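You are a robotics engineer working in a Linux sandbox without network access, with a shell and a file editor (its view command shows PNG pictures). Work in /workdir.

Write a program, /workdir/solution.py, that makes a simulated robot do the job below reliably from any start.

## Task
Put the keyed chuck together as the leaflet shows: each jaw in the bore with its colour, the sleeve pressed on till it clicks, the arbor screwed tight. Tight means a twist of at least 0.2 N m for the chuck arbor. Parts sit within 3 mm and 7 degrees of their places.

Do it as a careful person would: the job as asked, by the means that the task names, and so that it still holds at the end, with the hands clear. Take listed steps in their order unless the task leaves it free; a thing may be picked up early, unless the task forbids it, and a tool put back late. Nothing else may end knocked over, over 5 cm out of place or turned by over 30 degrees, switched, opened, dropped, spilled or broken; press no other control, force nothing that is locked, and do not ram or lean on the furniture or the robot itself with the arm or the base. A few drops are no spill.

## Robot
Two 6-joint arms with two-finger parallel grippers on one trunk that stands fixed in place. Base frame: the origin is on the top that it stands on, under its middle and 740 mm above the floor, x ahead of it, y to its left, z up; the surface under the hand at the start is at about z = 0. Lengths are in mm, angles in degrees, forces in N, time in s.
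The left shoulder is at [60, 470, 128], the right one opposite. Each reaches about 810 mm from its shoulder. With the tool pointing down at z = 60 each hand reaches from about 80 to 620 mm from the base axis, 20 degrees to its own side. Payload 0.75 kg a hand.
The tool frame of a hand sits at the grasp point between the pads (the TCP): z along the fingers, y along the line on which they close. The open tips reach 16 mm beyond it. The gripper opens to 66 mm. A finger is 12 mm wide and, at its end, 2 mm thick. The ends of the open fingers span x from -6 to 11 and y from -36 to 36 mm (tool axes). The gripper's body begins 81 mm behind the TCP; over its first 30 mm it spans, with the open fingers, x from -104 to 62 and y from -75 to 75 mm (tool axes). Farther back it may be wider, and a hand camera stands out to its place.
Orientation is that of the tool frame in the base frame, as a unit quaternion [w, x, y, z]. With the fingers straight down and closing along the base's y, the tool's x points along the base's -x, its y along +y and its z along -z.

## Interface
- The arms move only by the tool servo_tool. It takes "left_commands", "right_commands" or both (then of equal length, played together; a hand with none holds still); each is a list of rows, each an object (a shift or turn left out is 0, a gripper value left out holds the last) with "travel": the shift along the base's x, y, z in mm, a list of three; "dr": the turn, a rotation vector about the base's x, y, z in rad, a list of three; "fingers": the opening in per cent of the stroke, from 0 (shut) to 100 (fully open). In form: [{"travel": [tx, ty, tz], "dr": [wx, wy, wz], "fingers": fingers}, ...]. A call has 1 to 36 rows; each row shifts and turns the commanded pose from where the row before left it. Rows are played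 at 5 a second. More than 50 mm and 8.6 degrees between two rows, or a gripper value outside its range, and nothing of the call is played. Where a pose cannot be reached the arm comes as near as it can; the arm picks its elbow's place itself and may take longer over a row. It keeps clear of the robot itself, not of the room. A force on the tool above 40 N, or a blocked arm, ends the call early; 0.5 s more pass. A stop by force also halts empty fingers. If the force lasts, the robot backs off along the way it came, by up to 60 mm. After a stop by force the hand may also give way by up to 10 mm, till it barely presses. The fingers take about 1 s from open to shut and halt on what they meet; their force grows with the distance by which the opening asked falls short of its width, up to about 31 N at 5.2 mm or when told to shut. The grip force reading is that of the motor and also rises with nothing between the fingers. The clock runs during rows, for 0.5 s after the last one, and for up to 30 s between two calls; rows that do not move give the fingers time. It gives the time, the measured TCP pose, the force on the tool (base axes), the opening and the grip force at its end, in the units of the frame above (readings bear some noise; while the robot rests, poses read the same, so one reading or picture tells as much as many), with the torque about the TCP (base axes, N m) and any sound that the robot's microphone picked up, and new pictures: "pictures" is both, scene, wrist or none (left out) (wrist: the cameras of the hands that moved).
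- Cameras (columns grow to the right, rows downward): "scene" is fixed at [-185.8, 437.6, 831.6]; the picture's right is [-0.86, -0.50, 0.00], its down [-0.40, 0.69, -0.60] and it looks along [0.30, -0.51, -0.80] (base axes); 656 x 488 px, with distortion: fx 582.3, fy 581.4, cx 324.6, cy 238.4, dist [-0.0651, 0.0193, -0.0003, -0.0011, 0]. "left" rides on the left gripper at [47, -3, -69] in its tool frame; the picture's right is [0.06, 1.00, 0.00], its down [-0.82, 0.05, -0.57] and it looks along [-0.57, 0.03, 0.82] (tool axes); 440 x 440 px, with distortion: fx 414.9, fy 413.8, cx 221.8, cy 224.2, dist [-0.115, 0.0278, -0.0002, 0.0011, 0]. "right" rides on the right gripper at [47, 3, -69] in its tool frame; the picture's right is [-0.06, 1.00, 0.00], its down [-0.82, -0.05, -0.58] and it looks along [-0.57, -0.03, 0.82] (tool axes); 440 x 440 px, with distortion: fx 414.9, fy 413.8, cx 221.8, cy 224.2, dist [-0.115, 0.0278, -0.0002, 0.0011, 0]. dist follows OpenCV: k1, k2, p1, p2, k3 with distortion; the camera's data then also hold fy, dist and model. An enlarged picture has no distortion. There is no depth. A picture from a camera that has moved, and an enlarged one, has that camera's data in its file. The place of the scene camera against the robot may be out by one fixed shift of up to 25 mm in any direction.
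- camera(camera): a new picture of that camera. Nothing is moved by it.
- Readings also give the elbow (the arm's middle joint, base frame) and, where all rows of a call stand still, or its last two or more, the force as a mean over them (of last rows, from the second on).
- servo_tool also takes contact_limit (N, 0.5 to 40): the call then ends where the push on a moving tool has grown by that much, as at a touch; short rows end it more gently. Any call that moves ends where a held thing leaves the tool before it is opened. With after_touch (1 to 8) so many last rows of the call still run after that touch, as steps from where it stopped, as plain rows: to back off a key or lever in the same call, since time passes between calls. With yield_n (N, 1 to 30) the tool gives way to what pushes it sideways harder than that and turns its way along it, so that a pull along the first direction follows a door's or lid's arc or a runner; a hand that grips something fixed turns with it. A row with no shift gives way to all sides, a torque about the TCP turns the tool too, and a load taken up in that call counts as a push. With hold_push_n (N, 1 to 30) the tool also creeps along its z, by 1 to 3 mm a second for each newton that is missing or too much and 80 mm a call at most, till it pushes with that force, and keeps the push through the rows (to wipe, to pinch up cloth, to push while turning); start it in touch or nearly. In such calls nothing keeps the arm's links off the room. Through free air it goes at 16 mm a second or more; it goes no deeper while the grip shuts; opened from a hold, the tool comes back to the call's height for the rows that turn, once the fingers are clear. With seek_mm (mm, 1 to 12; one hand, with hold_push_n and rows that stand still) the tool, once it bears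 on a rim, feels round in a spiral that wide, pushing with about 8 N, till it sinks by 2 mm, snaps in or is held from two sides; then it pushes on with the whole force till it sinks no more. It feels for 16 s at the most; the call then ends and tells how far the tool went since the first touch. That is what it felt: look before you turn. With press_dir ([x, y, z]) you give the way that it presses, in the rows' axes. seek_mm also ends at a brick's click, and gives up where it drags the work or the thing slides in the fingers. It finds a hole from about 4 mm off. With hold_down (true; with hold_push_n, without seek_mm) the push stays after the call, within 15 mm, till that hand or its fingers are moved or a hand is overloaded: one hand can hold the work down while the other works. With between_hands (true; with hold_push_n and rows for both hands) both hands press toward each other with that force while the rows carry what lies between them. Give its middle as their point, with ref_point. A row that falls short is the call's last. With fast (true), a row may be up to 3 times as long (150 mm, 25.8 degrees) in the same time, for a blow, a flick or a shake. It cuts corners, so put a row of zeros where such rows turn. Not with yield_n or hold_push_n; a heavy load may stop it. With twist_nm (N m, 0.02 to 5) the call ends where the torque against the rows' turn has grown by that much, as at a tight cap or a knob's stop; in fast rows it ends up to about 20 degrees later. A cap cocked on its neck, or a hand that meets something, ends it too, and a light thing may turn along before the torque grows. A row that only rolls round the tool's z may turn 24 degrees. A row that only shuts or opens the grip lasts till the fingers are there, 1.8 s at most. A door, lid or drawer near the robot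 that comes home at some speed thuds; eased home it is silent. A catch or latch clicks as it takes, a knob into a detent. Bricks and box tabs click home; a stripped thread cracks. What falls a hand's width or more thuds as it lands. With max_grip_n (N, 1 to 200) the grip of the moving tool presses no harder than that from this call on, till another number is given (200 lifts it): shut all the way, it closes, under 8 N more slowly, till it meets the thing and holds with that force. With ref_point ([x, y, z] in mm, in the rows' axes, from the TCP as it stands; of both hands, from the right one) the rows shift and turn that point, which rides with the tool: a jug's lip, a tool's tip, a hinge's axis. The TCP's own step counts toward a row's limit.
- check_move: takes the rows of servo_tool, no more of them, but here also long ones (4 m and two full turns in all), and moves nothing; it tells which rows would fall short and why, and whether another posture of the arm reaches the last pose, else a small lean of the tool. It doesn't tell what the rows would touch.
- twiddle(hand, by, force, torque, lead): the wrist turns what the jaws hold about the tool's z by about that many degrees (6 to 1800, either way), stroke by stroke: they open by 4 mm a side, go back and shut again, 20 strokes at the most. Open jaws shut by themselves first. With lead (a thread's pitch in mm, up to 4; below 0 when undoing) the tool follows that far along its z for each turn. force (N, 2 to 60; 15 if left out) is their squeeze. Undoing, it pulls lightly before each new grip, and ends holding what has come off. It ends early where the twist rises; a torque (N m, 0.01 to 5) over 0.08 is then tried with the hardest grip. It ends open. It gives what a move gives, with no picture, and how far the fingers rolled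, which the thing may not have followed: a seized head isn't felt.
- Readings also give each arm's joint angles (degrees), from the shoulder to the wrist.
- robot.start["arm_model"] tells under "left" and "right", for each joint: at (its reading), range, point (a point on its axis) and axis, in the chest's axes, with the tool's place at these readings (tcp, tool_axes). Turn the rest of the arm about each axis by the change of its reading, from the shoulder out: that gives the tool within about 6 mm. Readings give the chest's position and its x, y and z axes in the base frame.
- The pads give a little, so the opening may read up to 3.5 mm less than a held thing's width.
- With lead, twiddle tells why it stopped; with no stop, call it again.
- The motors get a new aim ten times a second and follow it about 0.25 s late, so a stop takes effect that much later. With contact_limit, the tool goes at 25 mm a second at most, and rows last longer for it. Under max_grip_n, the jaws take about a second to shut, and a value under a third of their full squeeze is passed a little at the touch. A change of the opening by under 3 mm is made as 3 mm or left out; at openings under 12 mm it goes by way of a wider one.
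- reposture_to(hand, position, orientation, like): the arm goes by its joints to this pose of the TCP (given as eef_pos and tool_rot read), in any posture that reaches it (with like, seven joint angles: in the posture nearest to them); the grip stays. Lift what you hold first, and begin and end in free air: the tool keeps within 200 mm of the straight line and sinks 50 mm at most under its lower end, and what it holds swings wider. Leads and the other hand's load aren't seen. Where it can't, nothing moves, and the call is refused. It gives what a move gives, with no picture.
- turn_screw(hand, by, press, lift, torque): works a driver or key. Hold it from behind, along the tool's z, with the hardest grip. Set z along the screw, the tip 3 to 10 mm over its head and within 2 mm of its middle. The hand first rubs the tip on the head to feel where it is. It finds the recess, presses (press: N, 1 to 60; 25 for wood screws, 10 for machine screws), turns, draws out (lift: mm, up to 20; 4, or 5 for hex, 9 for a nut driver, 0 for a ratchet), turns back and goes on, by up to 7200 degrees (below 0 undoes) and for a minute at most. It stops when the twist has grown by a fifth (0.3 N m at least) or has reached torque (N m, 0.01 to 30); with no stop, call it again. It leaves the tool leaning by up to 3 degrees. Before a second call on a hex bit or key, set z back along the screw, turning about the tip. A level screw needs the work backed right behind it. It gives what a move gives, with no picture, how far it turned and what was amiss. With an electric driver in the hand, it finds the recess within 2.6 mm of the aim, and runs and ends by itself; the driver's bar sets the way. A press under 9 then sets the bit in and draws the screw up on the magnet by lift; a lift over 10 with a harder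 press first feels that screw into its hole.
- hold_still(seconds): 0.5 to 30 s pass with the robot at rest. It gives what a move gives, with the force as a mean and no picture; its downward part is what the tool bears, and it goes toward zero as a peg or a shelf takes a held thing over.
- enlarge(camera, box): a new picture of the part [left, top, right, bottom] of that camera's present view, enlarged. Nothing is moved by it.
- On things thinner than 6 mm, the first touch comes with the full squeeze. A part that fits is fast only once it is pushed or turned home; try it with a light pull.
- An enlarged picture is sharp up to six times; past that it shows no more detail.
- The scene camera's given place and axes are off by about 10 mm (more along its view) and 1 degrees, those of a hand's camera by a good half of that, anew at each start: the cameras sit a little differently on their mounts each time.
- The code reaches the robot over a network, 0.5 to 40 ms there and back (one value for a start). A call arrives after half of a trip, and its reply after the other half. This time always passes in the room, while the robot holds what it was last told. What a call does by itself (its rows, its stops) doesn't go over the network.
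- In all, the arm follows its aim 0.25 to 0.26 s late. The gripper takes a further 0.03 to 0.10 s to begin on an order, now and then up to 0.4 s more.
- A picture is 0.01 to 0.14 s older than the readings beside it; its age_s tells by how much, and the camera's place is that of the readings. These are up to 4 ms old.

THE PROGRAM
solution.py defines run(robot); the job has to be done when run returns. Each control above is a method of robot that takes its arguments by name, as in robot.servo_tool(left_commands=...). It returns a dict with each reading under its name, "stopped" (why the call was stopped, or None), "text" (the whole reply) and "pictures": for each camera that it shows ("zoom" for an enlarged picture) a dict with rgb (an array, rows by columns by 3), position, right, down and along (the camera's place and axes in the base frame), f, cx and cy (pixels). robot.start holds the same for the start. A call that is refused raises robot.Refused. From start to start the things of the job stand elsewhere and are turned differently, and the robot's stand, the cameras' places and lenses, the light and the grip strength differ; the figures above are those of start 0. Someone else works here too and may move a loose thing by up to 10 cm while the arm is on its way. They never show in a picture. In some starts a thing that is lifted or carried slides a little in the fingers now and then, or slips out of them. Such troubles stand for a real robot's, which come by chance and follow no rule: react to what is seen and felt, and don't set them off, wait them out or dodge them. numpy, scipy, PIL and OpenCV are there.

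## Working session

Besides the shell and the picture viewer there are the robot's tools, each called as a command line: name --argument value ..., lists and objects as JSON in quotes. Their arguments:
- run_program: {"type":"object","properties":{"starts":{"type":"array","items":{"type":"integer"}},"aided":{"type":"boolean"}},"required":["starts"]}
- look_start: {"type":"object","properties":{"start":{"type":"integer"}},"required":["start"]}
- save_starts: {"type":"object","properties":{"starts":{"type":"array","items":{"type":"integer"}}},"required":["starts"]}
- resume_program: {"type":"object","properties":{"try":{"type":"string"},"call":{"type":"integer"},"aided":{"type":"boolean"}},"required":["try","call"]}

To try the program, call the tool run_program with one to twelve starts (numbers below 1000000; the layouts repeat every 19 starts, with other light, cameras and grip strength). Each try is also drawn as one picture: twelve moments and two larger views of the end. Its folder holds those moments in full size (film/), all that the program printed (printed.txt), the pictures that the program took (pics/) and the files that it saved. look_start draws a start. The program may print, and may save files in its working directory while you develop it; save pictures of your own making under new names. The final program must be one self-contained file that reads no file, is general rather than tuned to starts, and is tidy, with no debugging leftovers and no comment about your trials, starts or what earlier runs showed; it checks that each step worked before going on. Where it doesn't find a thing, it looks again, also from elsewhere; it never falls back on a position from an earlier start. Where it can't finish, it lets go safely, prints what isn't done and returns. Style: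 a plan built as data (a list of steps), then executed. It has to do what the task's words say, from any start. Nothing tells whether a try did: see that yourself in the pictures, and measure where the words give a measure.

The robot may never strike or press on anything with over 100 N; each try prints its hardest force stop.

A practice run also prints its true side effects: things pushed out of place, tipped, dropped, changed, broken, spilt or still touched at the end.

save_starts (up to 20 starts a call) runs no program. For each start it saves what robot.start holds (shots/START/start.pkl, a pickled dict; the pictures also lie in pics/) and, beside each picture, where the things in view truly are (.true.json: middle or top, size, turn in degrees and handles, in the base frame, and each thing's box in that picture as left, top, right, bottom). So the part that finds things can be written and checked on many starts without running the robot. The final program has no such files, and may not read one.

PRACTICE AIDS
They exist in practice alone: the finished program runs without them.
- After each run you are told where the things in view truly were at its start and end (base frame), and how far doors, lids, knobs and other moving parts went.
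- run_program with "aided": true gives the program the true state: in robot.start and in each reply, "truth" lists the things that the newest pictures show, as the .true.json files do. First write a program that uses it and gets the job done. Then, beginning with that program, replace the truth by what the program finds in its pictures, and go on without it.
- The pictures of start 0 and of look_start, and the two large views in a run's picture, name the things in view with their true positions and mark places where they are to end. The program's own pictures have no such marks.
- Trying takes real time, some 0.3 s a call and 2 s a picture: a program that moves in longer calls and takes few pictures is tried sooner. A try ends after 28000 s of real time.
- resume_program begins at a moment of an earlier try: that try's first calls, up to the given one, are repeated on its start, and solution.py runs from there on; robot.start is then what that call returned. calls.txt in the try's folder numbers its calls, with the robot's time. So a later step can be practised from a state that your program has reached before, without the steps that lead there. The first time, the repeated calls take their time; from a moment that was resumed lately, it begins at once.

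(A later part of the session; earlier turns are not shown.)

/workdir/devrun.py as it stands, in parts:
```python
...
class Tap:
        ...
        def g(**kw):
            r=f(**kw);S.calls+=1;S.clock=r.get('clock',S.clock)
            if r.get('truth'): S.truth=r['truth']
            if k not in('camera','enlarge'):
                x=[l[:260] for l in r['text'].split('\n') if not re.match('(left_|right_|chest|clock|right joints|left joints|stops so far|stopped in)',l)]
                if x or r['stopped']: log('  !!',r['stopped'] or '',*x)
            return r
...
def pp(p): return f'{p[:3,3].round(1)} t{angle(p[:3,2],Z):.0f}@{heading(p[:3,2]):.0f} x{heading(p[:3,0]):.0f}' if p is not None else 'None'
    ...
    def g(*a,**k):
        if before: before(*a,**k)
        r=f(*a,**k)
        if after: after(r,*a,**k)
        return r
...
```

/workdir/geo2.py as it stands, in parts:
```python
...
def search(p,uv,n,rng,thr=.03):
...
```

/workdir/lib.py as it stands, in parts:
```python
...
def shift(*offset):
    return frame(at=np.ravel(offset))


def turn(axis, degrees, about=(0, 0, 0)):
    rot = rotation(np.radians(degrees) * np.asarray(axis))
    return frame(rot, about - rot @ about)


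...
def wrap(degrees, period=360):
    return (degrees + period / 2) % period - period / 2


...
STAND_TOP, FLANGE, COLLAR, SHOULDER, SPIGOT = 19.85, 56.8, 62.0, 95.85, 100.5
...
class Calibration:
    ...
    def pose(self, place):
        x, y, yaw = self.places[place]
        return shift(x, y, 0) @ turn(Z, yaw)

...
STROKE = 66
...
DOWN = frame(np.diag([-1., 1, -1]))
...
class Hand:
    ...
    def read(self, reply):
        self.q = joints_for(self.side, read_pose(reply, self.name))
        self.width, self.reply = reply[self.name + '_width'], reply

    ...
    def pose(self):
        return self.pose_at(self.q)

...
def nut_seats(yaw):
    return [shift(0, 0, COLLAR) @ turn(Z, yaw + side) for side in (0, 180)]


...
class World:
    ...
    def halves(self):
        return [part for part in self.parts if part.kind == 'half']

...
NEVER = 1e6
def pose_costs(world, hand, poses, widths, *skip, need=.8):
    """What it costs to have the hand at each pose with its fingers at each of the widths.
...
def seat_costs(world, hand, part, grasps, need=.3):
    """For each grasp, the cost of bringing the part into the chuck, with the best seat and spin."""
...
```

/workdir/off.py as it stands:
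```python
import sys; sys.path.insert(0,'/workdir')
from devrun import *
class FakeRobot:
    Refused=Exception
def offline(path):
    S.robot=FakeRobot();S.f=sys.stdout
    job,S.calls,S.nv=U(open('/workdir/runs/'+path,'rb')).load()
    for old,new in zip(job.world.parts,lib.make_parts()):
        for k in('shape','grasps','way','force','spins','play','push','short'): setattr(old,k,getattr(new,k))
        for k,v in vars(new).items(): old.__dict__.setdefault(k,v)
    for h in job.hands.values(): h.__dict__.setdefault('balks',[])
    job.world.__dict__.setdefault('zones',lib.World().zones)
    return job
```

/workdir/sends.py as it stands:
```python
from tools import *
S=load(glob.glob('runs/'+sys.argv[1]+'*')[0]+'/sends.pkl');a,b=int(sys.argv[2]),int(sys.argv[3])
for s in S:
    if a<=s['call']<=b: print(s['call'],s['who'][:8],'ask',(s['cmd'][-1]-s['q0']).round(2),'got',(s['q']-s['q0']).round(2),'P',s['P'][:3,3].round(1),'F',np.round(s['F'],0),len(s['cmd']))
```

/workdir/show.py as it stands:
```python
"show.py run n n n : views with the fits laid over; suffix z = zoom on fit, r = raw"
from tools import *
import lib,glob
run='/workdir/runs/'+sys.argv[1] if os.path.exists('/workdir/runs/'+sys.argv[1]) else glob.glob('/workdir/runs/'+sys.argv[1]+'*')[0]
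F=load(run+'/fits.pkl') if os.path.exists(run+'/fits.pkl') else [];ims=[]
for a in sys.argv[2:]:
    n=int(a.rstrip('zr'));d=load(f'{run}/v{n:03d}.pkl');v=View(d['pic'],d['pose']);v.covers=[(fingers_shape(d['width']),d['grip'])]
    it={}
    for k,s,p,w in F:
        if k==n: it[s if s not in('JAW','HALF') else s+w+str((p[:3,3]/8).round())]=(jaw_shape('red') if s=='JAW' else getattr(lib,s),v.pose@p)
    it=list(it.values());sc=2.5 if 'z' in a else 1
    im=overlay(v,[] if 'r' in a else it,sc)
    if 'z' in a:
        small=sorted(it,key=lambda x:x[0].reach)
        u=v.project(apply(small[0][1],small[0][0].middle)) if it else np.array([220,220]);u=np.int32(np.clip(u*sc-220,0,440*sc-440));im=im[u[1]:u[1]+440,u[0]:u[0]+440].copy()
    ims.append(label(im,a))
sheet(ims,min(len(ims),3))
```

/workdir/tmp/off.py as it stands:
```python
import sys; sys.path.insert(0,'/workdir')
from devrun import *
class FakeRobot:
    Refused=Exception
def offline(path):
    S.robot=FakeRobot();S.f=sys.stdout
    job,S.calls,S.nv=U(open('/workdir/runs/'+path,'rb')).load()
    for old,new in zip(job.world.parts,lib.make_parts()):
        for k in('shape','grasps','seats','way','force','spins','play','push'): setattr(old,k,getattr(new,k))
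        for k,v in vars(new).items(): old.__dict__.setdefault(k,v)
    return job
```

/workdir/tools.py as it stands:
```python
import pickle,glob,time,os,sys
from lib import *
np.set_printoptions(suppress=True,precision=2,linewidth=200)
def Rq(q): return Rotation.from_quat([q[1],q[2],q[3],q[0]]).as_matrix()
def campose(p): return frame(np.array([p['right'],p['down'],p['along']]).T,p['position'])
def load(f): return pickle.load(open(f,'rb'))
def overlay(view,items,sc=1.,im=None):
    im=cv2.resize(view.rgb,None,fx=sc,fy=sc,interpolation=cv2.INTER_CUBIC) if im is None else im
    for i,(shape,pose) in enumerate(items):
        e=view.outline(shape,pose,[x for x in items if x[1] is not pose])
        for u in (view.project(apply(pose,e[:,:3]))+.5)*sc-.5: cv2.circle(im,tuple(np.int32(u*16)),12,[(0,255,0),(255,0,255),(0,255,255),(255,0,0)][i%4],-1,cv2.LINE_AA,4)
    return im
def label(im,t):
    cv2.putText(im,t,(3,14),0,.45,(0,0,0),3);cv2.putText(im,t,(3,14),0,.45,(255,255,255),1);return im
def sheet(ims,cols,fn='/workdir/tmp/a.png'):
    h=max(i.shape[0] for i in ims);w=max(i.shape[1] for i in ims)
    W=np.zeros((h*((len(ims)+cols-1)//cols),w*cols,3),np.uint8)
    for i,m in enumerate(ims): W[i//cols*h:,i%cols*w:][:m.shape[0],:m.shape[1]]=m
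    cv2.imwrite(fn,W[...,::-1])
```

```bash
cd /workdir && W=210 ./s 057_start74 'STEP\|TROUBLE\|MOVE\|!!\|surprise\|new place\|nut yaw\|ASTRAY\|NUT\|orbit' | sed -n 1,62p
```

```text
== runs/057_start74
1:[0 0s] STEP survey of the table real2
7:[12 20s]    new place 0 [131.7  -8.8   1.5] t3@-8 x-46
12:[14 26s]    surprise 6.97
13:[14 26s]    new place 1 [134.1 -48.9   3.5] t1@52 x-47
23:[22 46s]    new place 2 [119.3 -35.4   0.6] t3@-8 x-48
36:[30 63s]    new place 3 [ 91.  189.1   0.4] t0@171 x-96
40:[41 83s]    new place 4 [114.7 -57.4  -2.1] t4@-24 x-44
53:[49 103s]    new place 5 [ 107.5 -249.3   -0.6] t0@-123 x-77
57:[51 110s]    new place 6 [135.7 -55.3  -0.6] t0@-100 x-47
65:[57 132s] STEP search for the parts real133
81:[83 201s] STEP red jaw real389
88:[88 227s]    MOVE 2.1 left [138.8 233.9  66.7] lean15@-36 y-126 w 9 rest None from [136.7 235.4   9. ] t0@141 x-96
196:[117 292s]    ASTRAY red jaw 0.43 2.19 [ 0.1  5.4 30. ] t16@91 x90 true [ 0.  12.7 56. ] y33 t16
197:[117 292s] STEP yellow jaw real463
204:[121 301s]    MOVE 9.8 left [134.1 176.9  65.8] lean45@-47 y43 w 9 rest None from [130.5 180.8   9. ] t0@85 x-97
312:[151 361s]    ASTRAY yellow jaw 0.35 2.45 [-4.2 -3.3 30.4] t16@-155 x-150 true [-12.   -6.4  56. ] y-30 t16
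313:[151 361s] STEP blue jaw real531
320:[155 369s]    MOVE 9.6 right [129.4 123.5  64.9] lean38@-21 y69 w 9 rest None from [123.7 125.7   9. ] t0@-88 x-1
428:[189 437s]    ASTRAY blue jaw 1.20 0.57 [ 6.4 -2.3 30. ] t13@-32 x-30 true [10.6 -6.4 56. ] y-112 t14
429:[189 437s] STEP first nut half real607
432:[189 437s]    nut yaw 45.00
438:[194 453s]    MOVE 5.8 left [182.3 295.9  18.7] lean30@-103 y-13 w 49 rest None from [184.  303.7  -0. ] t0@-119 x-103
572:[222 507s]    ASTRAY first nut half 0.74 0.99 [ 0.4 -0.6 62.1] t1@86 x44 true [-307.6  125.2   14. ] y-106 t0 [ 8.5  8.5 67. ] y45 t0
573:[222 507s] STEP second nut half real694
581:[226 519s]    MOVE 22.9 left [ 24.6 238.2  27.7] lean31@1 y103 w 3.80 rest [280.8 266.3   0. ] t0@-87 x-150 from [ 14.9 260.8   8.8] t0@-154 x-152
623:[248 574s]    MOVE 7.6 left [282.5 265.8  18.6] lean30@36 y126 w 49 rest None from [280.8 264.6  -0.1] t0@174 x-144
757:[276 628s]    ASTRAY second nut half 1.74 0.48 [-0.2 -1.7 62.1] t0@-53 x-135 true [-10.6 -10.6  67. ] y-136 t0 [ 9.2  9.2 67. ] y44 t0
758:[276 628s] STEP closing of the nut real857
842:[280 641s]    ASTRAY first nut half 1.22 0.22 [ 0.7 -0.1 61. ] t0@-116 x45 true [-10.6 -10.6  67. ] y-136 t0 [ 9.2  9.2 67. ] y44 t0
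843:[280 641s]    ASTRAY second nut half 2.15 0.61 [-0.5 -1.9 61. ] t1@-38 x-135 true [-10.6 -10.6  67. ] y-136 t0 [ 9.2  9.2 67. ] y44 t0
844:[280 641s]    NUT 45.00 2.09 0.40
846:[280 641s]    orbit right [135.4 -52.3  79.7] lean20@4 y94 .. [134.4 -55.4  79.7] lean20@-41 y49
933:[294 676s] TROUBLE the second nut half is not on the chuck
935:[296 684s] STEP second nut half real922
946:[319 744s]    MOVE 4.3 left [ 90.4 -18.1  45.1] lean36@38 y88 w 3.80 rest [] from [ 92.9 -42.6  44.2] t90@-174 x-84
947:[319 744s]    MOVE 4.3 left [ 90.4 -18.1  45.1] lean36@38 y88 w 3.80 rest [] from [ 92.9 -42.6  44.2] t90@-174 x-84
989:[343 793s]    MOVE 1.5 left [262.7 277.6  36. ] lean4@116 y127 w 3.80 rest [] from [268.8 254.   24.5] t90@30 x121
990:[343 793s]    MOVE 1.5 left [262.7 277.6  36. ] lean4@116 y127 w 3.80 rest [] from [268.8 254.   24.5] t90@30 x121
1032:[364 838s]    MOVE 1.5 left [270.8 239.8  35.9] lean4@-92 y-98 w 3.80 rest [] from [264.6 263.4  24.4] t90@-1 x-90
1033:[364 838s]    MOVE 1.5 left [270.8 239.8  35.9] lean4@-92 y-98 w 3.80 rest [] from [264.6 263.4  24.4] t90@-1 x-90
1075:[386 885s]    MOVE 1.5 left [270.5 280.2  36.2] lean3@95 y102 w 3.80 rest [] from [266.2 256.3  24.5] t90@5 x95
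1076:[386 885s]    MOVE 1.5 left [270.5 280.2  36.2] lean3@95 y102 w 3.80 rest [] from [266.2 256.3  24.5] t90@5 x95
1118:[414 943s]    MOVE 1.5 left [269.6 240.8  36.1] lean3@-91 y83 w 3.80 rest [] from [263.1 264.3  24.4] t90@-0 x-90
1119:[414 943s]    MOVE 1.5 left [269.6 240.8  36.1] lean3@-91 y83 w 3.80 rest [] from [263.1 264.3  24.4] t90@-0 x-90
1157:[431 981s] TROUBLE the second nut half does not come to lie so that it can be fitted
1159:[433 982s] STEP second nut half real1204
1167:[438 991s]    MOVE 1.5 left [250.4 260.8  35.9] lean4@-173 y-173 w 3.80 rest [] from [273.8 254.3  24.3] t90@90 x178
1168:[438 991s]    MOVE 1.5 left [250.4 260.8  35.9] lean4@-173 y-173 w 3.80 rest [] from [273.8 254.3  24.3] t90@90 x178
1210:[461 1038s]    MOVE 1.5 left [270.3 240.   36. ] lean4@-92 y-97 w 3.80 rest [] from [263.8 263.4  24.4] t90@-0 x-89
1211:[461 1038s]    MOVE 1.5 left [270.3 240.   36. ] lean4@-92 y-97 w 3.80 rest [] from [263.8 263.4  24.4] t90@-0 x-89
1253:[483 1083s]    MOVE 1.5 left [272.8 239.5  35.9] lean4@-91 y-97 w 3.80 rest [] from [266.1 263.   24.4] t90@0 x-89
1254:[483 1083s]    MOVE 1.5 left [272.8 239.5  35.9] lean4@-91 y-97 w 3.80 rest [] from [266.1 263.   24.4] t90@0 x-89
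1296:[503 1120s]    MOVE 1.5 left [271.4 240.7  35.9] lean4@-89 y-96 w 3.80 rest [] from [264.6 264.2  24.4] t90@1 x-90
1297:[503 1120s]    MOVE 1.5 left [271.4 240.7  35.9] lean4@-89 y-96 w 3.80 rest [] from [264.6 264.2  24.4] t90@1 x-90
1339:[525 1159s]    MOVE 1.5 left [272.1 279.6  36. ] lean4@89 y97 w 3.80 rest [] from [265.7 256.1  24.5] t90@0 x90
1340:[525 1159s]    MOVE 1.5 left [272.1 279.6  36. ] lean4@89 y97 w 3.80 rest [] from [265.7 256.1  24.5] t90@0 x90
1378:[545 1205s] TROUBLE the second nut half does not come to lie so that it can be fitted
1380:[547 1206s] STEP second nut half real1332
1388:[552 1214s]    MOVE 1.5 left [269.5 239.5  35.9] lean4@-95 y-99 w 3.80 rest [] from [263.8 263.2  24.4] t90@-2 x-91
1389:[552 1214s]    MOVE 1.5 left [269.5 239.5  35.9] lean4@-95 y-99 w 3.80 rest [] from [263.8 263.2  24.4] t90@-2 x-91
1431:[573 1260s]    MOVE 1.5 left [272.5 278.9  35.8] lean4@89 y-84 w 3.80 rest [] from [265.7 255.5  24.3] t90@-1 x89
```

```bash
cd /workdir && sed -n 844,934p runs/057_start74/out.txt | grep -v "fit inspect\|fit <" | cut -c1-200
```

```text
[280 641s]    NUT 45.00 2.09 0.40
[280 641s] grip_nut    cpu213
[280 641s]    orbit right [135.4 -52.3  79.7] lean20@4 y94 .. [134.4 -55.4  79.7] lean20@-41 y49
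[280 641s] come_to right   cpu214
[284 657s]    fit see_body BODY v[96] sh0.74 p0.98 n307 d[ 0.1 -0.2  0.4] r[ 0.3 -0.1  0.1]
[284 657s]    fit see_body BODY v[96] sh0.73 p0.98 n306 d[ 0.1 -0.   0.1] r[ 0.1 -0.   0. ]
[285 660s]    settle [-0.7  0.2 -0.4] -> [-0.7  0.2 -0.4] 0.4deg in 0
[286 662s]    squeezed 47.40 9.10 [136.2 -52.9  80.1] lean20@5 y94 q [70. 22. 91. 23. 77. 60.]
[290 670s] read_nut cpu214
[290 670s] inspect first nut half second nut half cpu214
[290 670s] hand_at_chuck cpu214
[292 672s]    fit see_body BODY v[97] sh0.66 p0.98 n389 d[-0.3 -0.2  0.8] r[-0.2  0.1  0.3]
[292 672s]    fit see_body BODY v[97] sh0.65 p0.98 n369 d[-0.2 -0.1  0.3] r[-0.1  0.   0. ]
[294 676s]    fit see_body BODY v[98] sh0.72 p0.96 n337 d[-0.7 -0.2 -0.6] r[-0.2 -0.1  0. ]
[294 676s]    fit see_body BODY v[98] sh0.72 p0.96 n320 d[-0.4 -0.1 -0.1] r[-0.  0.  0.]
[294 676s] TROUBLE the second nut half is not on the chuck
[294 676s] recover cpu221
```

```bash
cd /workdir && python show.py 057_start74 94r 95r 96r 97r 98r 99r && python - <<'E'
from tools import *
for n in (95,96,97,98):
    d=load(f'/workdir/runs/057_start74/v{n:03d}.pkl')
    print(n,[(t['centre'],t['yaw'],t['tilt']) for t in d['truth'] if 'half' in t['name'] or 'body' in t['name']])
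E
python sends.py 057_start74 284 291
```

```text
95 [([125.0, -52.0, 50.0], -45.0, 0), ([110.0, -52.0, 67.0], 179.0, 0), ([138.0, -52.0, 67.0], -1.0, 0)]
96 [([125.0, -52.0, 50.0], -45.0, 0), ([110.0, -52.0, 67.0], 179.0, 0), ([138.0, -52.0, 67.0], -1.0, 0)]
97 [([125.0, -52.0, 50.0], -45.0, 0), ([82.0, -44.0, 32.0], -84.0, 90), ([133.0, -62.0, 67.0], -48.0, 0)]
98 [([125.0, -52.0, 50.0], -45.0, 0), ([82.0, -44.0, 32.0], -84.0, 90), ([133.0, -62.0, 67.0], -48.0, 0)]
285 come_to ask [ 0.97  0.24  3.83  0.22 -4.52 -0.31] got [ 0.82  0.35  3.62  0.31 -4.19 -0.72] P [133.8 -53.1  86.1] F [2. 6. 0.] 9
287 grip_nut ask [  0.01  -9.91  15.32   3.53 -20.02  39.3 ] got [  0.02  -9.79  15.11   3.38 -19.84  39.4 ] P [133.  -58.7  84.5] F [ 4. 11.  2.] 19
288 grip_nut ask [0. 0. 0. 0. 0. 0.] got [-0.01 -0.04  0.12  0.1   0.18 -0.04] P [132.3 -59.7  84.3] F [-1. -1.  0.] 1
290 withdraw ask [-1.41 -2.88 -1.86 -0.94  4.87  0.64] got [-1.37 -2.8  -1.46 -1.17  5.05  0.98] P [139.2 -69.6 109.5] F [-2. -5. -3.] 8
291 go ask [  4.05   7.27 -15.46  -2.21  11.6   26.86] got [  4.06   7.22 -15.9   -2.32  11.77  26.98] P [122.6 -30.3 135.3] F [ 0.  0. -0.] 9
```

View /workdir/tmp/a.png

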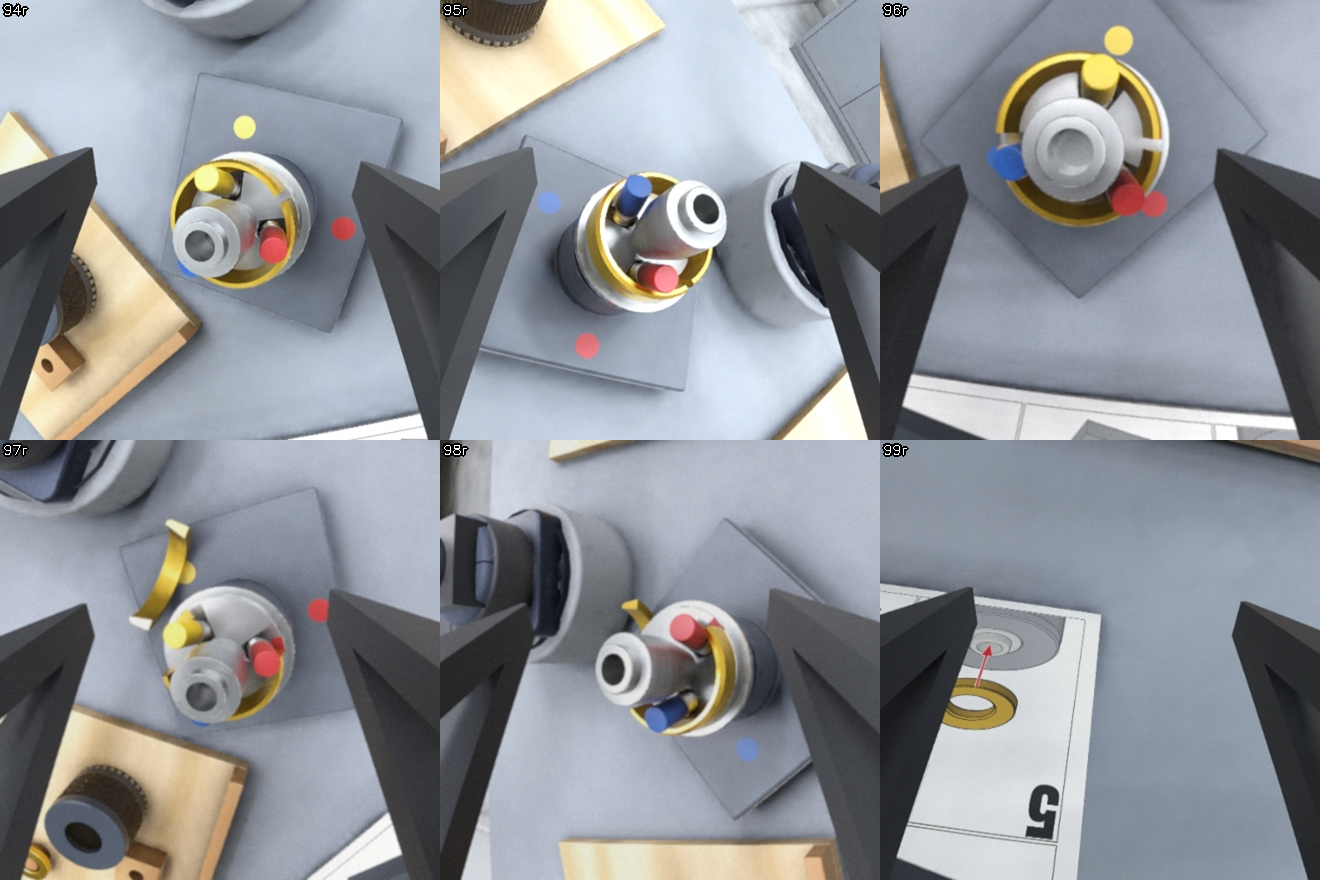

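```bash
cd /workdir && cat > an47.py <<'E'
import glob,re
from lib import *
for d in sorted(glob.glob('runs/05[0-9]_*')+glob.glob('runs/04[89]_*')):
    try: L=open(d+'/out.txt').read().split('\n')
    except: continue
    out=[];by=None
    for l in L:
        m=re.search(r'new place \d+ .* x(-?\d+)',l)
        if 'NUT' in l: 
            n=[float(x) for x in l.split('NUT')[1].split()];out.append('(%.0f g%.1f s%.1f)'%tuple(n))
        if 'TROUBLE' in l and out and 'half' in l: out.append('T')
        if 'STEP sleeve' in l: break
        m=re.search(r'orbit (\w+) .*lean(\d+)@\S+ y(-?\d+) \.\. .* y(-?\d+)',l)
        if m and out:
            import pickle
            t=[t for t in pickle.load(open(d+'/v060.pkl','rb'))['truth'] if 'body' in t['name']]
            yb=t[0]['yaw'] if t else 0
            out.append('sl%.0f l%s sw%.0f'%(wrap(float(m[3])-yb-n[0],180),m[2],wrap(float(m[4])-float(m[3]))))
    print(d[5:],*out)
E
python an47.py
```

```text
048_start10
048_start11
048_start12
048_start7
048_start8
048_start9
049_start13 (-4 g0.3 s-1.0) sl0 l30 sw4 (6 g0.0 s1.9) sl35 l20 sw0 (6 g0.0 s-0.5) sl0 l30 sw-6 (0 g2.3 s0.0) sl5 l25 sw0 (-8 g2.2 s0.3) sl0 l30 sw8 (9 g0.0 s1.5) sl0 l25 sw-9 (-8 g0.0 s0.1) sl0 l30 sw8 (5 g0.1 s1.8) sl0 l25 sw-5 (-1 g0.1 s-1.1)
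049_start14 (3 g5.7 s1.5) sl10 l10 sw0 (7 g3.7 s1.0) sl0 l10 sw-7 (0 g1.1 s1.7) sl30 l10 sw0 (10 g0.0 s1.4) sl0 l10 sw-10 (-10 g0.9 s-1.3) sl0 l15 sw10 (8 g0.0 s-0.7) sl0 l10 sw-8 (4 g0.0 s-4.5) T T T T T T T T T (9 g4.5 s1.4) sl0 l10 sw-9 (-9 g0.6 s-0.8) sl0 l15 sw9 (0 g1.6 s1.2) sl20 l10 sw0 (-1 g1.7 s1.4) sl20 l10 sw0 (-1 g1.9 s1.6) sl25 l10 sw0 (-2 g1.6 s1.6)
049_start15 (-30 g3.4 s-0.1) sl5 l35 sw30 (-3 g0.9 s-0.6)
049_start16 (-15 g3.6 s-0.7) sl0 l20 sw15 (3 g1.6 s0.7) sl10 l20 sw0 (1 g0.5 s-2.4) sl-30 l25 sw0 (1 g0.0 s-1.4)
049_start17 (23 g2.8 s2.2) sl30 l40 sw0 (28 g1.1 s-2.7) sl-40 l30 sw0 (29 g0.0 s-3.1) sl-40 l30 sw0 (33 g0.0 s-1.8) sl-5 l40 sw-33 (5 g0.0 s3.3) sl25 l40 sw0 (-6 g0.0 s0.4) sl0 l25 sw6 (5 g0.2 s-0.1) sl0 l25 sw-5 (4 g0.0 s-0.0)
049_start18 (1 g1.4 s-1.8) sl-30 l35 sw0 (2 g0.0 s0.7)
050_start38
050_start46 (0 g0.0 s-0.5)
050_start50 (1 g2.7 s0.9) sl5 l20 sw0 (-0 g0.0 s0.4)
050_start51 (-2 g5.7 s-0.9) sl-5 l30 sw0 (0 g0.0 s-0.8)
050_start52 (2 g2.5 s-1.1) sl-15 l15 sw0 (1 g0.0 s0.5)
050_start55 (29 g0.3 s0.1) sl0 l40 sw-29 (0 g0.0 s0.2)
050_start56 (0 g3.3 s0.1) sl0 l25 sw0 (0 g0.0 s0.5)
050_start57 (30 g2.4 s1.3) sl0 l35 sw-30 (-2 g0.0 s0.8)
053_start38Traceback (most recent call last):
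  File "/workdir/an47.py", line 16, in <module>
    t=[t for t in pickle.load(open(d+'/v060.pkl','rb'))['truth'] if 'body' in t['name']]
                              ~~~~^^^^^^^^^^^^^^^^^^^^
FileNotFoundError: [Errno 2] No such file or directory: 'runs/054_start38/v060.pkl'
```

```bash
cd /workdir && sed -i "s#glob.glob('runs/05\[0-9\]_\*')+glob.glob('runs/04\[89\]_\*')#glob.glob('runs/'+sys.argv[1]+'*')#; 1s/.*/import glob,re,sys/" an47.py && python an47.py '05[67]'
```

```text
056_start62 (1 g3.6 s-0.7) sl-15 l35 sw0 (1 g0.0 s1.8) sl40 l25 sw0 (1 g0.0 s-0.1)
056_start63
056_start64 (15 g2.1 s0.6) sl-3 l10 sw-15 (-1 g0.0 s0.6)
056_start65 (-1 g1.4 s-0.3) sl-1 l35 sw0 (-2 g0.0 s-0.1)
056_start66 (31 g1.2 s-0.7) sl1 l20 sw-32 (-0 g0.0 s-0.2)
056_start67 (-0 g0.6 s0.5)
056_start68 (0 g2.0 s0.2) sl5 l10 sw0 (0 g0.0 s-0.5)
056_start69 (-1 g1.9 s0.6) sl6 l20 sw0 (-0 g0.0 s0.1)
056_start70
056_start71 (-4 g2.3 s2.8) sl30 l10 sw0 (-2 g0.0 s-0.4)
057_start63 (-16 g4.6 s1.9) sl15 l35 sw0 (-16 g0.0 s-0.3) sl-0 l30 sw15 (0 g0.0 s0.2)
057_start64 (46 g1.8 s-0.5) sl-5 l40 sw-46 (0 g0.0 s-0.5)
057_start70 (0 g5.9 s0.4) sl5 l25 sw0 (-1 g0.0 s0.1)
057_start72 (-15 g1.5 s0.2) sl-0 l30 sw15 (0 g0.0 s0.4)
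057_start73 (-15 g2.5 s-1.9) sl-20 l25 sw0 (-15 g0.0 s-0.8) sl0 l20 sw15 (1 g0.0 s-0.6)
057_start74 (45 g2.1 s0.4) sl-86 l20 sw-45 T T T T T T T T
057_start75 (0 g3.1 s-0.4) sl-0 l25 sw0 (-1 g0.0 s-0.3)
057_start76 (32 g2.8 s-0.1) sl0 l35 sw-32 (-2 g0.0 s0.3)
```

```bash
cd /workdir && ls runs/057_start74/ck* | head -12 | tr '\n' ' '; cat > an48.py <<'E'
from off import *
from lib import *
job=offline('057_start74/ck_276.pkl');w=job.world
print(pp(w.body))
for yaw in (45,30,15,0):
  centre=shift(0,0,COLLAR+6)@turn(Z,yaw)
  for sl in (0,-10,10,-20,20,-35,35,90):
    out=[]
    for name,hand in job.hands.items():
        best=(NEVER,0,0)
        for az in (90+sl,270+sl):
            leans=np.arange(-60,61,5)
            poses=w.body@centre@np.array([turn(Z,az)@turn(Y,l)@DOWN@shift(0,0,-12.5) for l in leans])
            c=pose_costs(w,hand,poses,(STROKE,52),*w.halves(),need=.2)+5*(1+poses[:,2,2])+pose_costs(w,hand,poses@shift(0,0,-25),(STROKE,),*w.halves(),need=.2)/2
            best=min(best,(round(float(c.min()),1),az,int(leans[c.argmin()])))
        out.append(best if best[0]<1e4 else None)
    print(yaw,sl,out)
half=copy.copy(w.halves()[0]);grasps=[g for g in half.grasps if g.final and g.pose[2,2]<-.75]
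for h in w.halves(): h.seat=None
for yaw in (0,15,-15,30,-30,45,-45):
    r=[]
    for hand in job.hands.values():
        for seat in nut_seats(yaw):
            half.seats=[seat];r.append(round(float(min((seat_costs(w,hand,half,grasps)[0]+[g.cost for g in grasps]).min(),999)),1))
    print(yaw,r)
E
python an48.py
```

```text
runs/057_start74/ck_0.pkl runs/057_start74/ck_1014.pkl runs/057_start74/ck_117.pkl runs/057_start74/ck_151.pkl runs/057_start74/ck_189.pkl runs/057_start74/ck_222.pkl runs/057_start74/ck_276.pkl runs/057_start74/ck_296.pkl runs/057_start74/ck_433.pkl runs/057_start74/ck_547.pkl runs/057_start74/ck_57.pkl runs/057_start74/ck_658.pkl [131.2 -52.6   0. ] t0@0 x-46
45 0 [None, None]
45 -10 [(4.9, 80, 50), None]
45 10 [None, (2.8, 280, 40)]
45 -20 [(3.1, 70, 50), None]
45 20 [None, (2.1, 110, -35)]
45 -35 [(2.3, 55, 35), (4.4, 55, 35)]
45 35 [None, (1.6, 305, 25)]
45 90 [(2.0, 360, 30), (1.4, 360, 20)]
30 0 [(3.7, 90, 50), None]
30 -10 [(2.8, 80, 40), None]
30 10 [None, None]
30 -20 [(2.3, 70, 35), (4.4, 70, 35)]
30 20 [None, (4.1, 290, 40)]
30 -35 [(2.0, 55, 30), (2.4, 55, 35)]
30 35 [None, (2.1, 125, -35)]
30 90 [(3.1, 360, 25), (1.3, 360, 20)]
15 0 [(2.4, 90, 40), None]
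15 -10 [(2.1, 80, 35), (3.7, 80, 35)]
15 10 [(3.1, 100, 50), None]
15 -20 [(2.0, 70, 30), (2.4, 70, 35)]
15 20 [(4.9, 110, 50), None]
15 -35 [(1.9, 55, 30), (1.8, 55, 25)]
15 35 [None, (4.1, 305, 40)]
15 90 [None, (1.3, 360, 20)]
0 0 [(2.1, 90, 35), (3.1, 90, 35)]
0 -10 [(1.9, 80, 30), (2.1, 80, 35)]
0 10 [(2.3, 100, 35), (4.4, 100, 35)]
0 -20 [(1.9, 70, 30), (1.8, 70, 25)]
0 20 [(2.8, 110, 40), None]
0 -35 [(1.9, 55, 30), (1.6, 55, 20)]
0 35 [(4.9, 125, 50), None]
0 90 [None, (1.5, 360, 20)]
0 [999.0, 999.0, 1.6, 3.6]
15 [999.0, 999.0, 1.5, 3.4]
-15 [999.0, 999.0, 2.0, 4.0]
30 [3.8, 7.0, 1.5, 3.2]
-30 [999.0, 999.0, 2.9, 5.2]
45 [2.0, 4.3, 1.4, 3.3]
-45 [999.0, 999.0, 7.6, 9.3]
```

```bash
cd /workdir && awk '/STEP arbor/{f=1} f' runs/057_start64/out.txt | grep -v "fit fit_hold\|fit <" | cut -c1-210 | head -50
```

```text
[376 817s] STEP arbor real1034
[376 817s] CHECKPOINT 376
[376 817s] install  cpu245
[376 817s] fetch arbor cpu245
[376 817s] locate arbor cpu245
[380 827s]    fit check_board SLEEVE_BOARD v[117, 118] sh0.91 p0.50 n58 d[ 0.2 -0.8 -0.7] r[-0. -0. -0.]
[380 827s]    found ARBOR 0.71 [   8. -203.   11.] t101;
[380 827s]    MOVE 23.8 right [  20.7 -203.4   22. ] lean34@-4 y86 w 26 rest [ 198.6 -326.5   12.8] t90@150 x-30 from [  39.9 -204.7   18.2] t101@176 x-176
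[380 827s] pick right arbor   cpu257
[383 844s]    fit pick ARBOR v[119] sh0.68 p0.98 n161 d[-0.1 -0.1  0.2] r[ 0.   0.4 -0. ]
[384 846s]    settle [ 1.   1.  -0.5] -> [ 1.   1.  -0.5] 0.2deg in 0
[385 848s]    settle [ 0.3 -0.3 -0.3] -> [ 0.3 -0.3 -0.3] 0.5deg in 0
[386 849s]    squeezed 24.60 27.50 [  20.8 -203.    22.3] lean34@-4 y86 q [ 73.   5. 137.  44.  54.  45.]
[388 851s] set_down right  cpu259
[389 855s]   !! stopped in row 9 (right hand): the held thing left the tool; the commanded pose is now the measured one
[389 855s] TROUBLE the right arm was stopped: stopped in row 9 (right hand): the held thing left the tool; the commanded pose is now the measured one
[389 855s] recover cpu259
[391 856s] STEP arbor real1085
[391 856s] CHECKPOINT 391
[391 856s] install  cpu260
[391 856s] fetch arbor cpu260
[391 856s] locate arbor cpu260
[391 856s] scan right    cpu260
[415 885s]    fit check_board SLEEVE_BOARD v[121, 122, 123, 124, 125, 126, 127, 128, 129, 130, 131, 132] sh0.90 p0.50 n501 d[0.1 0.1 0.4] r[-0.  -0.  -0.1]
[415 885s]    found ARBOR 0.69 [  58. -352.   13.] t100; 0.29 [  80. -357.   22.] t64; 0.23 [  57. -367.   23.] t90;
[420 904s]    fit check_board SLEEVE_BOARD v[133, 134] sh0.45 p0.50 n37 d[-0.2 -0.2 -0.1] r[ 0. -0. -0.]
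[420 904s]    found ARBOR 0.69 [  58. -352.   13.] t101;
[420 904s] TROUBLE no hand can take the arbor
[420 904s] recover cpu274
[422 907s] STEP arbor real1140
[422 907s] CHECKPOINT 422
[422 907s] install  cpu274
[422 907s] fetch arbor cpu274
[422 907s] locate arbor cpu274
[426 913s]    fit check_board SLEEVE_BOARD v[135, 136] sh0.30 p0.50 n53 d[ 0.3 -0.5  0.3] r[-0.   0.  -0.3]
[426 913s]    found ARBOR 0.70 [  58. -352.   13.] t101;
[426 913s] TROUBLE no hand can take the arbor
[426 913s] recover cpu276
[428 916s] STEP arbor real1147
[428 916s] CHECKPOINT 428
[428 916s] install  cpu277
[428 916s] fetch arbor cpu277
[428 916s] locate arbor cpu277
[432 925s]    fit check_board SLEEVE_BOARD v[137, 138] sh0.39 p0.50 n43 d[ 0.3 -0.8  0. ] r[-0.  -0.  -0.2]
[432 925s]    found ARBOR 0.68 [  58. -353.   12.] t101;
[432 925s] TROUBLE no hand can take the arbor
[432 925s] recover cpu278
[434 928s] STEP arbor real1156
[434 928s] CHECKPOINT 434
[434 928s] install  cpu279
```

```bash
cd /workdir && for s in 63 70 72 75; do W=200 ./s 057_start$s 'TROUBLE\|left the tool\|MOVE.*w \(3.8\|4.2\|10\|12\|16\|26\|49\)\|squeezed.*xxx'; done
```

```text
== runs/057_start63
421:[178 421s]    MOVE 5.6 left [140.7 332.6  25.6] lean38@-74 y16 w 49 rest None from [137.7 343.4   8.9] t0@-87 x-74
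564:[207 491s]    MOVE 12.9 left [155.8 125.6  20.7] lean51@-31 y-112 w 49 rest None from [149.3 131.6   5. ] t17@-61 x169
792:[248 588s]   !! stopped in row 1 (left hand): the held thing left the tool; the commanded pose is now the measured one
1221:[354 798s]    MOVE 11.3 right [  42.6 -310.7   24.4] lean45@37 y148 w 26 rest None from [  23.3 -332.8   11.9] t86@57 x-140
1319:[387 903s] TROUBLE the chuck body does not keep still
1347:[402 932s]    MOVE 3.8 right [ 280.4 -346.7   19.5] lean49@-90 y180 w 26 rest None from [ 280.6 -319.1   18.6] t101@-90 x-29
== runs/057_start70
422:[181 431s]    MOVE 9.9 left [ 82.3 205.4  26.7] lean38@-47 y-137 w 49 rest None from [ 75.8 212.5   8.8] t0@-44 x-47
565:[215 504s]    MOVE 8.9 left [122.3 299.5  28.5] lean15@33 y-57 w 49 rest None from [123.5 300.3   8.9] t0@135 x-147
571:[224 528s]   !! stopped in row 6 (left hand): the held thing left the tool; the commanded pose is now the measured one
572:[224 528s] TROUBLE the left arm was stopped: stopped in row 6 (left hand): the held thing left the tool; the commanded pose is now the measured one
585:[255 582s]    MOVE 9.2 left [123.7 303.1  27.5] lean15@24 y114 w 49 rest None from [124.  303.4   8.8] t0@-175 x-147
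1149:[397 863s]    MOVE 13.1 right [ 113.8 -282.4   33. ] lean6@20 y110 w 12 rest [ 260.  -247.    12.8] t90@-90 x90 from [ 150.2 -269.    21.8] t90@-160 x108
1155:[405 890s] TROUBLE the fingers did not close properly on the arbor
1165:[412 900s]    MOVE 13.6 right [ 116.4 -282.4   32.3] lean18@21 y-69 w 12 rest [ 260.  -247.    12.8] t90@-90 x90 from [ 150.7 -269.4   22.1] t90@-159 x121
1206:[435 963s]    MOVE 3.3 right [ 259.1 -274.    18.5] lean45@-90 y180 w 26 rest None from [ 259.3 -246.3   12.7] t90@-90 x111
== runs/057_start72
424:[182 410s]    MOVE 19.0 left [110.1 158.   34.3] lean16@-5 y128 w 3.80 rest [189.2 373.7   0. ] t0@93 x30 from [121.5 145.2   8.2] t20@-78 x-158
466:[210 478s]    MOVE 7.0 left [199.4 376.8  17.8] lean38@26 y116 w 49 rest None from [190.7 372.6  -0.1] t0@-35 x26
609:[243 545s]    MOVE 24.1 left [ 78.  268.9  28.6] lean12@18 y143 w 3.80 rest [200.  367.5   0. ] t0@153 x90 from [ 58.7 283.7   9. ] t0@40 x23
651:[267 605s]    MOVE 22.2 left [193.1 355.8  19.2] lean7@-72 y-72 w 3.80 rest [200.  367.5   0. ] t0@153 x90 from [185.4 378.8  -0.2] t0@-45 x3
693:[290 674s]    MOVE 11.0 left [198.1 363.7  18.1] lean30@-99 y-9 w 49 rest None from [198.8 366.5  -0. ] t0@90 x90
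699:[298 696s] TROUBLE the fingers did not close properly on the second nut half
715:[332 759s]    MOVE 12.0 left [222.1 368.4  18. ] lean30@-98 y172 w 49 rest None from [222.7 371.2  -0. ] t0@102 x91
721:[340 782s] TROUBLE the fingers did not close properly on the second nut half
731:[346 794s]    MOVE 9.5 left [237.9 406.4  17.7] lean37@-3 y87 w 49 rest None from [234.2 406.6  -0.2] t0@168 x177
737:[354 818s] TROUBLE the fingers did not close properly on the second nut half
747:[360 827s]    MOVE 20.8 left [225.7 385.9  19.5] lean7@-16 y74 w 49 rest [210.8 386.3   0. ] t0@-87 x-150 from [228.8 385.   -0.1] t0@172 x164
789:[385 884s]    MOVE 9.7 left [216.8 404.1  17. ] lean45@43 y133 w 49 rest None from [213.  400.6   0. ] t0@152 x-137
795:[392 902s]   !! stopped in row 6 (left hand): the held thing left the tool; the commanded pose is now the measured one
796:[392 902s] TROUBLE the left arm was stopped: stopped in row 6 (left hand): the held thing left the tool; the commanded pose is now the measured one
816:[431 991s]    MOVE 10.6 left [224.2 411.2  17.7] lean37@37 y-53 w 49 rest None from [221.3 409.   -0.2] t0@-130 x-143
1381:[583 1283s]    MOVE 13.8 right [ 112.6 -197.8   43.4] lean20@13 y103 w 16 rest [ 171.4 -333.5   12.8] t90@-30 x150 from [ 100.1 -178.1   21.7] t90@-77 x-170
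1422:[603 1330s]    MOVE 3.2 right [ 193.6 -348.7   18.6] lean46@-30 y-120 w 26 rest None from [ 169.5 -335.    13.2] t91@-30 x-118
== runs/057_start75
422:[184 419s]    MOVE 18.8 left [ 98.2 140.8  29.6] lean30@-20 y96 w 3.80 rest [197.5 380.    0. ] t0@63 x-0 from [ 96.6 124.9   3. ] t21@-93 x112
464:[209 483s]    MOVE 5.7 left [207.4 381.1  18.4] lean23@-2 y88 w 49 rest None from [199.2 381.3  -0.1] t0@10 x-2
607:[240 544s]    MOVE 18.6 left [165.9 177.7  28.3] lean7@-25 y-25 w 3.80 rest [210.  367.5   0. ] t0@153 x90 from [143.9 187.8   8.9] t0@42 x50
649:[261 600s]    MOVE 7.5 left [210.4 365.2  18.6] lean30@-90 y0 w 49 rest None from [210.4 367.2  -0.1] t0@88 x90
1246:[412 894s]    MOVE 1.6 right [ 218.1 -200.3   37.7] lean2@178 y88 w 26 rest None from [ 230.  -200.8   11. ] t32@178 x19
1268:[421 917s]   !! stopped in row 4 (right hand): the held thing left the tool; the commanded pose is now the measured one
1269:[421 917s] TROUBLE the right arm was stopped: stopped in row 4 (right hand): the held thing left the tool; the commanded pose is now the measured one
1282:[452 984s]    MOVE 14.0 right [ 201.7 -159.5   31.9] lean13@-135 y89 w 12 rest [ 127.  -320.    12.8] t90@-0 x180 from [ 242.  -159.9   31.6] t105@177 x-174
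1288:[462 1021s] TROUBLE the fingers did not close properly on the arbor
1297:[469 1032s]    MOVE 14.3 right [ 215.1 -167.1   47.3] lean25@-132 y176 w 16 rest [ 127.  -320.    12.8] t90@-0 x180 from [ 242.7 -161.2   32.7] t106@176 x-174
1338:[498 1104s]    MOVE 3.3 right [ 157.  -318.4   18.6] lean45@1 y-89 w 26 rest None from [ 129.3 -318.8   12.9] t90@1 x-90
```

```bash
cd /workdir && python show.py 057_start64 119 120 133r 134r 135r 136r; python sends.py 057_start64 386 391; grep -l "robot's body" runs/*/out.txt; grep -h "robot's body" runs/*/out.txt | cut -c1-330 | head
```

```text
387 pick ask [ 0.01 -3.86 -1.13 -2.18  3.76  3.95] got [ 0.   -3.94 -0.98 -2.23  3.46  3.98] P [  25.4 -200.8   42.6] F [ 2.  2. -2.] 6
389 go ask [-54.94   5.03   3.06  -7.    13.76 -23.01] got [-50.94  -0.67   1.43  -7.59  18.56 -17.38] P [ 180.1 -304.6   62.2] F [0. 2. 3.] 15
390 recover ask [0. 0. 0. 0. 0. 0.] got [-0.26  0.11  0.02  0.12 -0.04 -0.12] P [216.1 407.1 256.4] F [-0.  1. -0.] 1
391 recover ask [0. 0. 0. 0. 0. 0.] got [-0.01 -0.02  0.03 -0.01 -0.   -0.01] P [ 180.  -304.7   62.2] F [-3. -0.  0.] 1
runs/005_start17/out.txt
runs/006_start17/out.txt
runs/007_start0/out.txt
runs/007_start3/out.txt
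runs/008_start17/out.txt
runs/041_start0/out.txt
runs/050_start55/out.txt
runs/055_start55/out.txt
right hand would fall short: row 3 (row 3: the arm would meet the robot's body; short by 160.0 mm and 0.0 degrees; no clear posture reaches the last pose from here)
right [100, -200, 200] CHECK d fall short: row 3, 4 (row 3: the arm would meet the robot's body; short by 3.0 mm and 0.0 degrees; no clear posture reaches the last pose from here; it does with the tool turned by [-11.0, 11.0, 0.0] degrees about the base axes)
   -> [125.6, -199.6, 200.3] [76.5, -14.7, 0.0, 111.1, -0.2, 84.0, 76.8] None ["right hand out of reach, approached as far as the arm can: row 4 (row 4: the arm would meet the robot's body; short by 25.0 mm and 0.0 degrees)"]
left [100, 200, 200] CHECK uld fall short: row 4 (row 4: the arm would meet the robot's body; short by 25.0 mm and 0.0 degrees; no clear posture reaches the last pose from here; it does with the tool turned by [-11.0, 11.0, 0.0] degrees about the base axes)
   -> [127.8, 199.6, 199.7] [76.3, -14.3, 0.0, 110.8, -0.6, 84.2, 76.5] None ["left hand out of reach, approached as far as the arm can: row 4 (row 4: the arm would meet the robot's body; short by 25.0 mm and 0.0 degrees)"]
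right [0, -200, 100] rt: row 2 (row 2: the arm would meet the robot's body; short by 124.0 mm and 0.0 degrees; no clear posture reaches the last pose from here)
right [75, -27, 60] rt: row 2 (row 2: the arm would meet the robot's body; short by 90.0 mm and 0.0 degrees; no clear posture reaches the last pose from here; it does with the tool turned by [0.0, 30.0, 0.0] degrees about the base axes)
right [100, -100, 100] rt: row 2 (row 2: the arm would meet the robot's body; short by 47.0 mm and 0.0 degrees; no clear posture reaches the last pose from here; it does with the tool turned by [0.0, 15.0, 0.0] degrees about the base axes)
right [130, 0, 100] rt: row 2 (row 2: the arm would meet the robot's body; short by 41.0 mm and 0.0 degrees; no clear posture reaches the last pose from here; it does with the tool turned by [0.0, 15.0, 0.0] degrees about the base axes)
right [-100, -250, 100] rt: row 2 (row 2: the arm would meet the robot's body; short by 212.0 mm and 0.0 degrees; no clear posture reaches the last pose from here)
```

View /workdir/tmp/a.png

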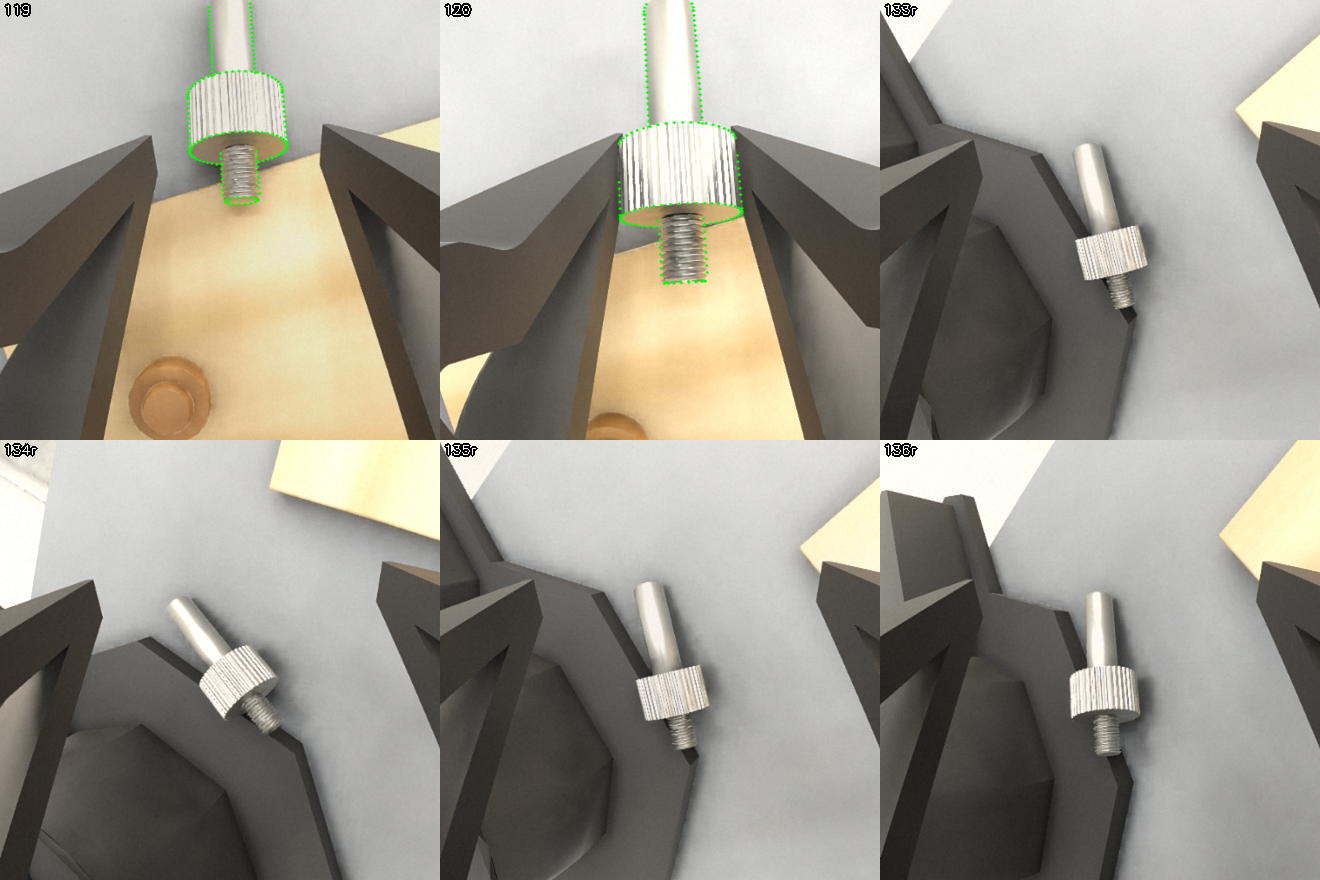

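```bash
cd /workdir && for r in 041_start0 050_start55 055_start55; do grep -B6 "robot's body" runs/$r/out.txt | grep "MOVE\|robot's body\|pick\|settle" | cut -c1-260 | head -8; echo; done; ls runs/057_start64/ck*
```

```text
[187 391s]   !!  left hand out of reach, approached as far as the arm can: row 10 (row 10: the arm would meet the robot's body; short by 5.0 mm and 4.0 degrees)
[192 400s]   !!  left hand out of reach, approached as far as the arm can: row 10 (row 10: the arm would meet the robot's body; short by 4.0 mm and 4.0 degrees)
[197 408s]   !!  left hand out of reach, approached as far as the arm can: row 10 (row 10: the arm would meet the robot's body; short by 5.0 mm and 5.0 degrees)
[202 416s]   !!  left hand out of reach, approached as far as the arm can: row 10 (row 10: the arm would meet the robot's body; short by 5.0 mm and 4.0 degrees)
[207 424s]   !!  left hand out of reach, approached as far as the arm can: row 10 (row 10: the arm would meet the robot's body; short by 3.0 mm and 3.0 degrees)
[212 433s]   !!  left hand out of reach, approached as far as the arm can: row 10 (row 10: the arm would meet the robot's body; short by 3.0 mm and 3.0 degrees)
[217 442s]   !!  left hand out of reach, approached as far as the arm can: row 10 (row 10: the arm would meet the robot's body; short by 3.0 mm and 3.0 degrees)

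[377 771s]    MOVE 7.8 right [ 153.4 -358.2   23.5] lean38@-14 y-104 w 26 rest None from [ 124.2 -350.7   12.8] t90@-14 x75
[377 771s] pick right arbor   cpu204
[378 780s]   !!  right hand out of reach, approached as far as the arm can: row 35 (row 35: the arm would meet the robot's body; short by 7.0 mm and 0.0 degrees)
[390 805s]    MOVE 10.1 right [ 149.1 -354.6   26.1] lean25@8 y-105 w 26 rest None from [ 124.4 -350.5   13. ] t90@-15 x62
[390 805s] pick right arbor   cpu211
[391 810s]   !!  right hand out of reach, approached as far as the arm can: row 9 (row 9: the arm would meet the robot's body; short by 5.0 mm and 0.0 degrees)

[377 771s]    MOVE 7.8 right [ 153.5 -358.2   23.4] lean37@-14 y-104 w 26 rest None from [ 124.3 -350.7   12.7] t90@-14 x-111
[377 771s] pick right arbor   cpu5
[378 781s]   !!  right hand out of reach, approached as far as the arm can: row 34 (row 34: the arm would meet the robot's body; short by 4.0 mm and 0.0 degrees)

runs/057_start64/ck_0.pkl
runs/057_start64/ck_109.pkl
runs/057_start64/ck_140.pkl
runs/057_start64/ck_171.pkl
runs/057_start64/ck_210.pkl
runs/057_start64/ck_262.pkl
runs/057_start64/ck_280.pkl
runs/057_start64/ck_320.pkl
runs/057_start64/ck_344.pkl
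runs/057_start64/ck_376.pkl
runs/057_start64/ck_391.pkl
runs/057_start64/ck_422.pkl
runs/057_start64/ck_428.pkl
runs/057_start64/ck_434.pkl
runs/057_start64/ck_436.pkl
runs/057_start64/ck_438.pkl
runs/057_start64/ck_47.pkl
runs/057_start64/ck_73.pkl
```

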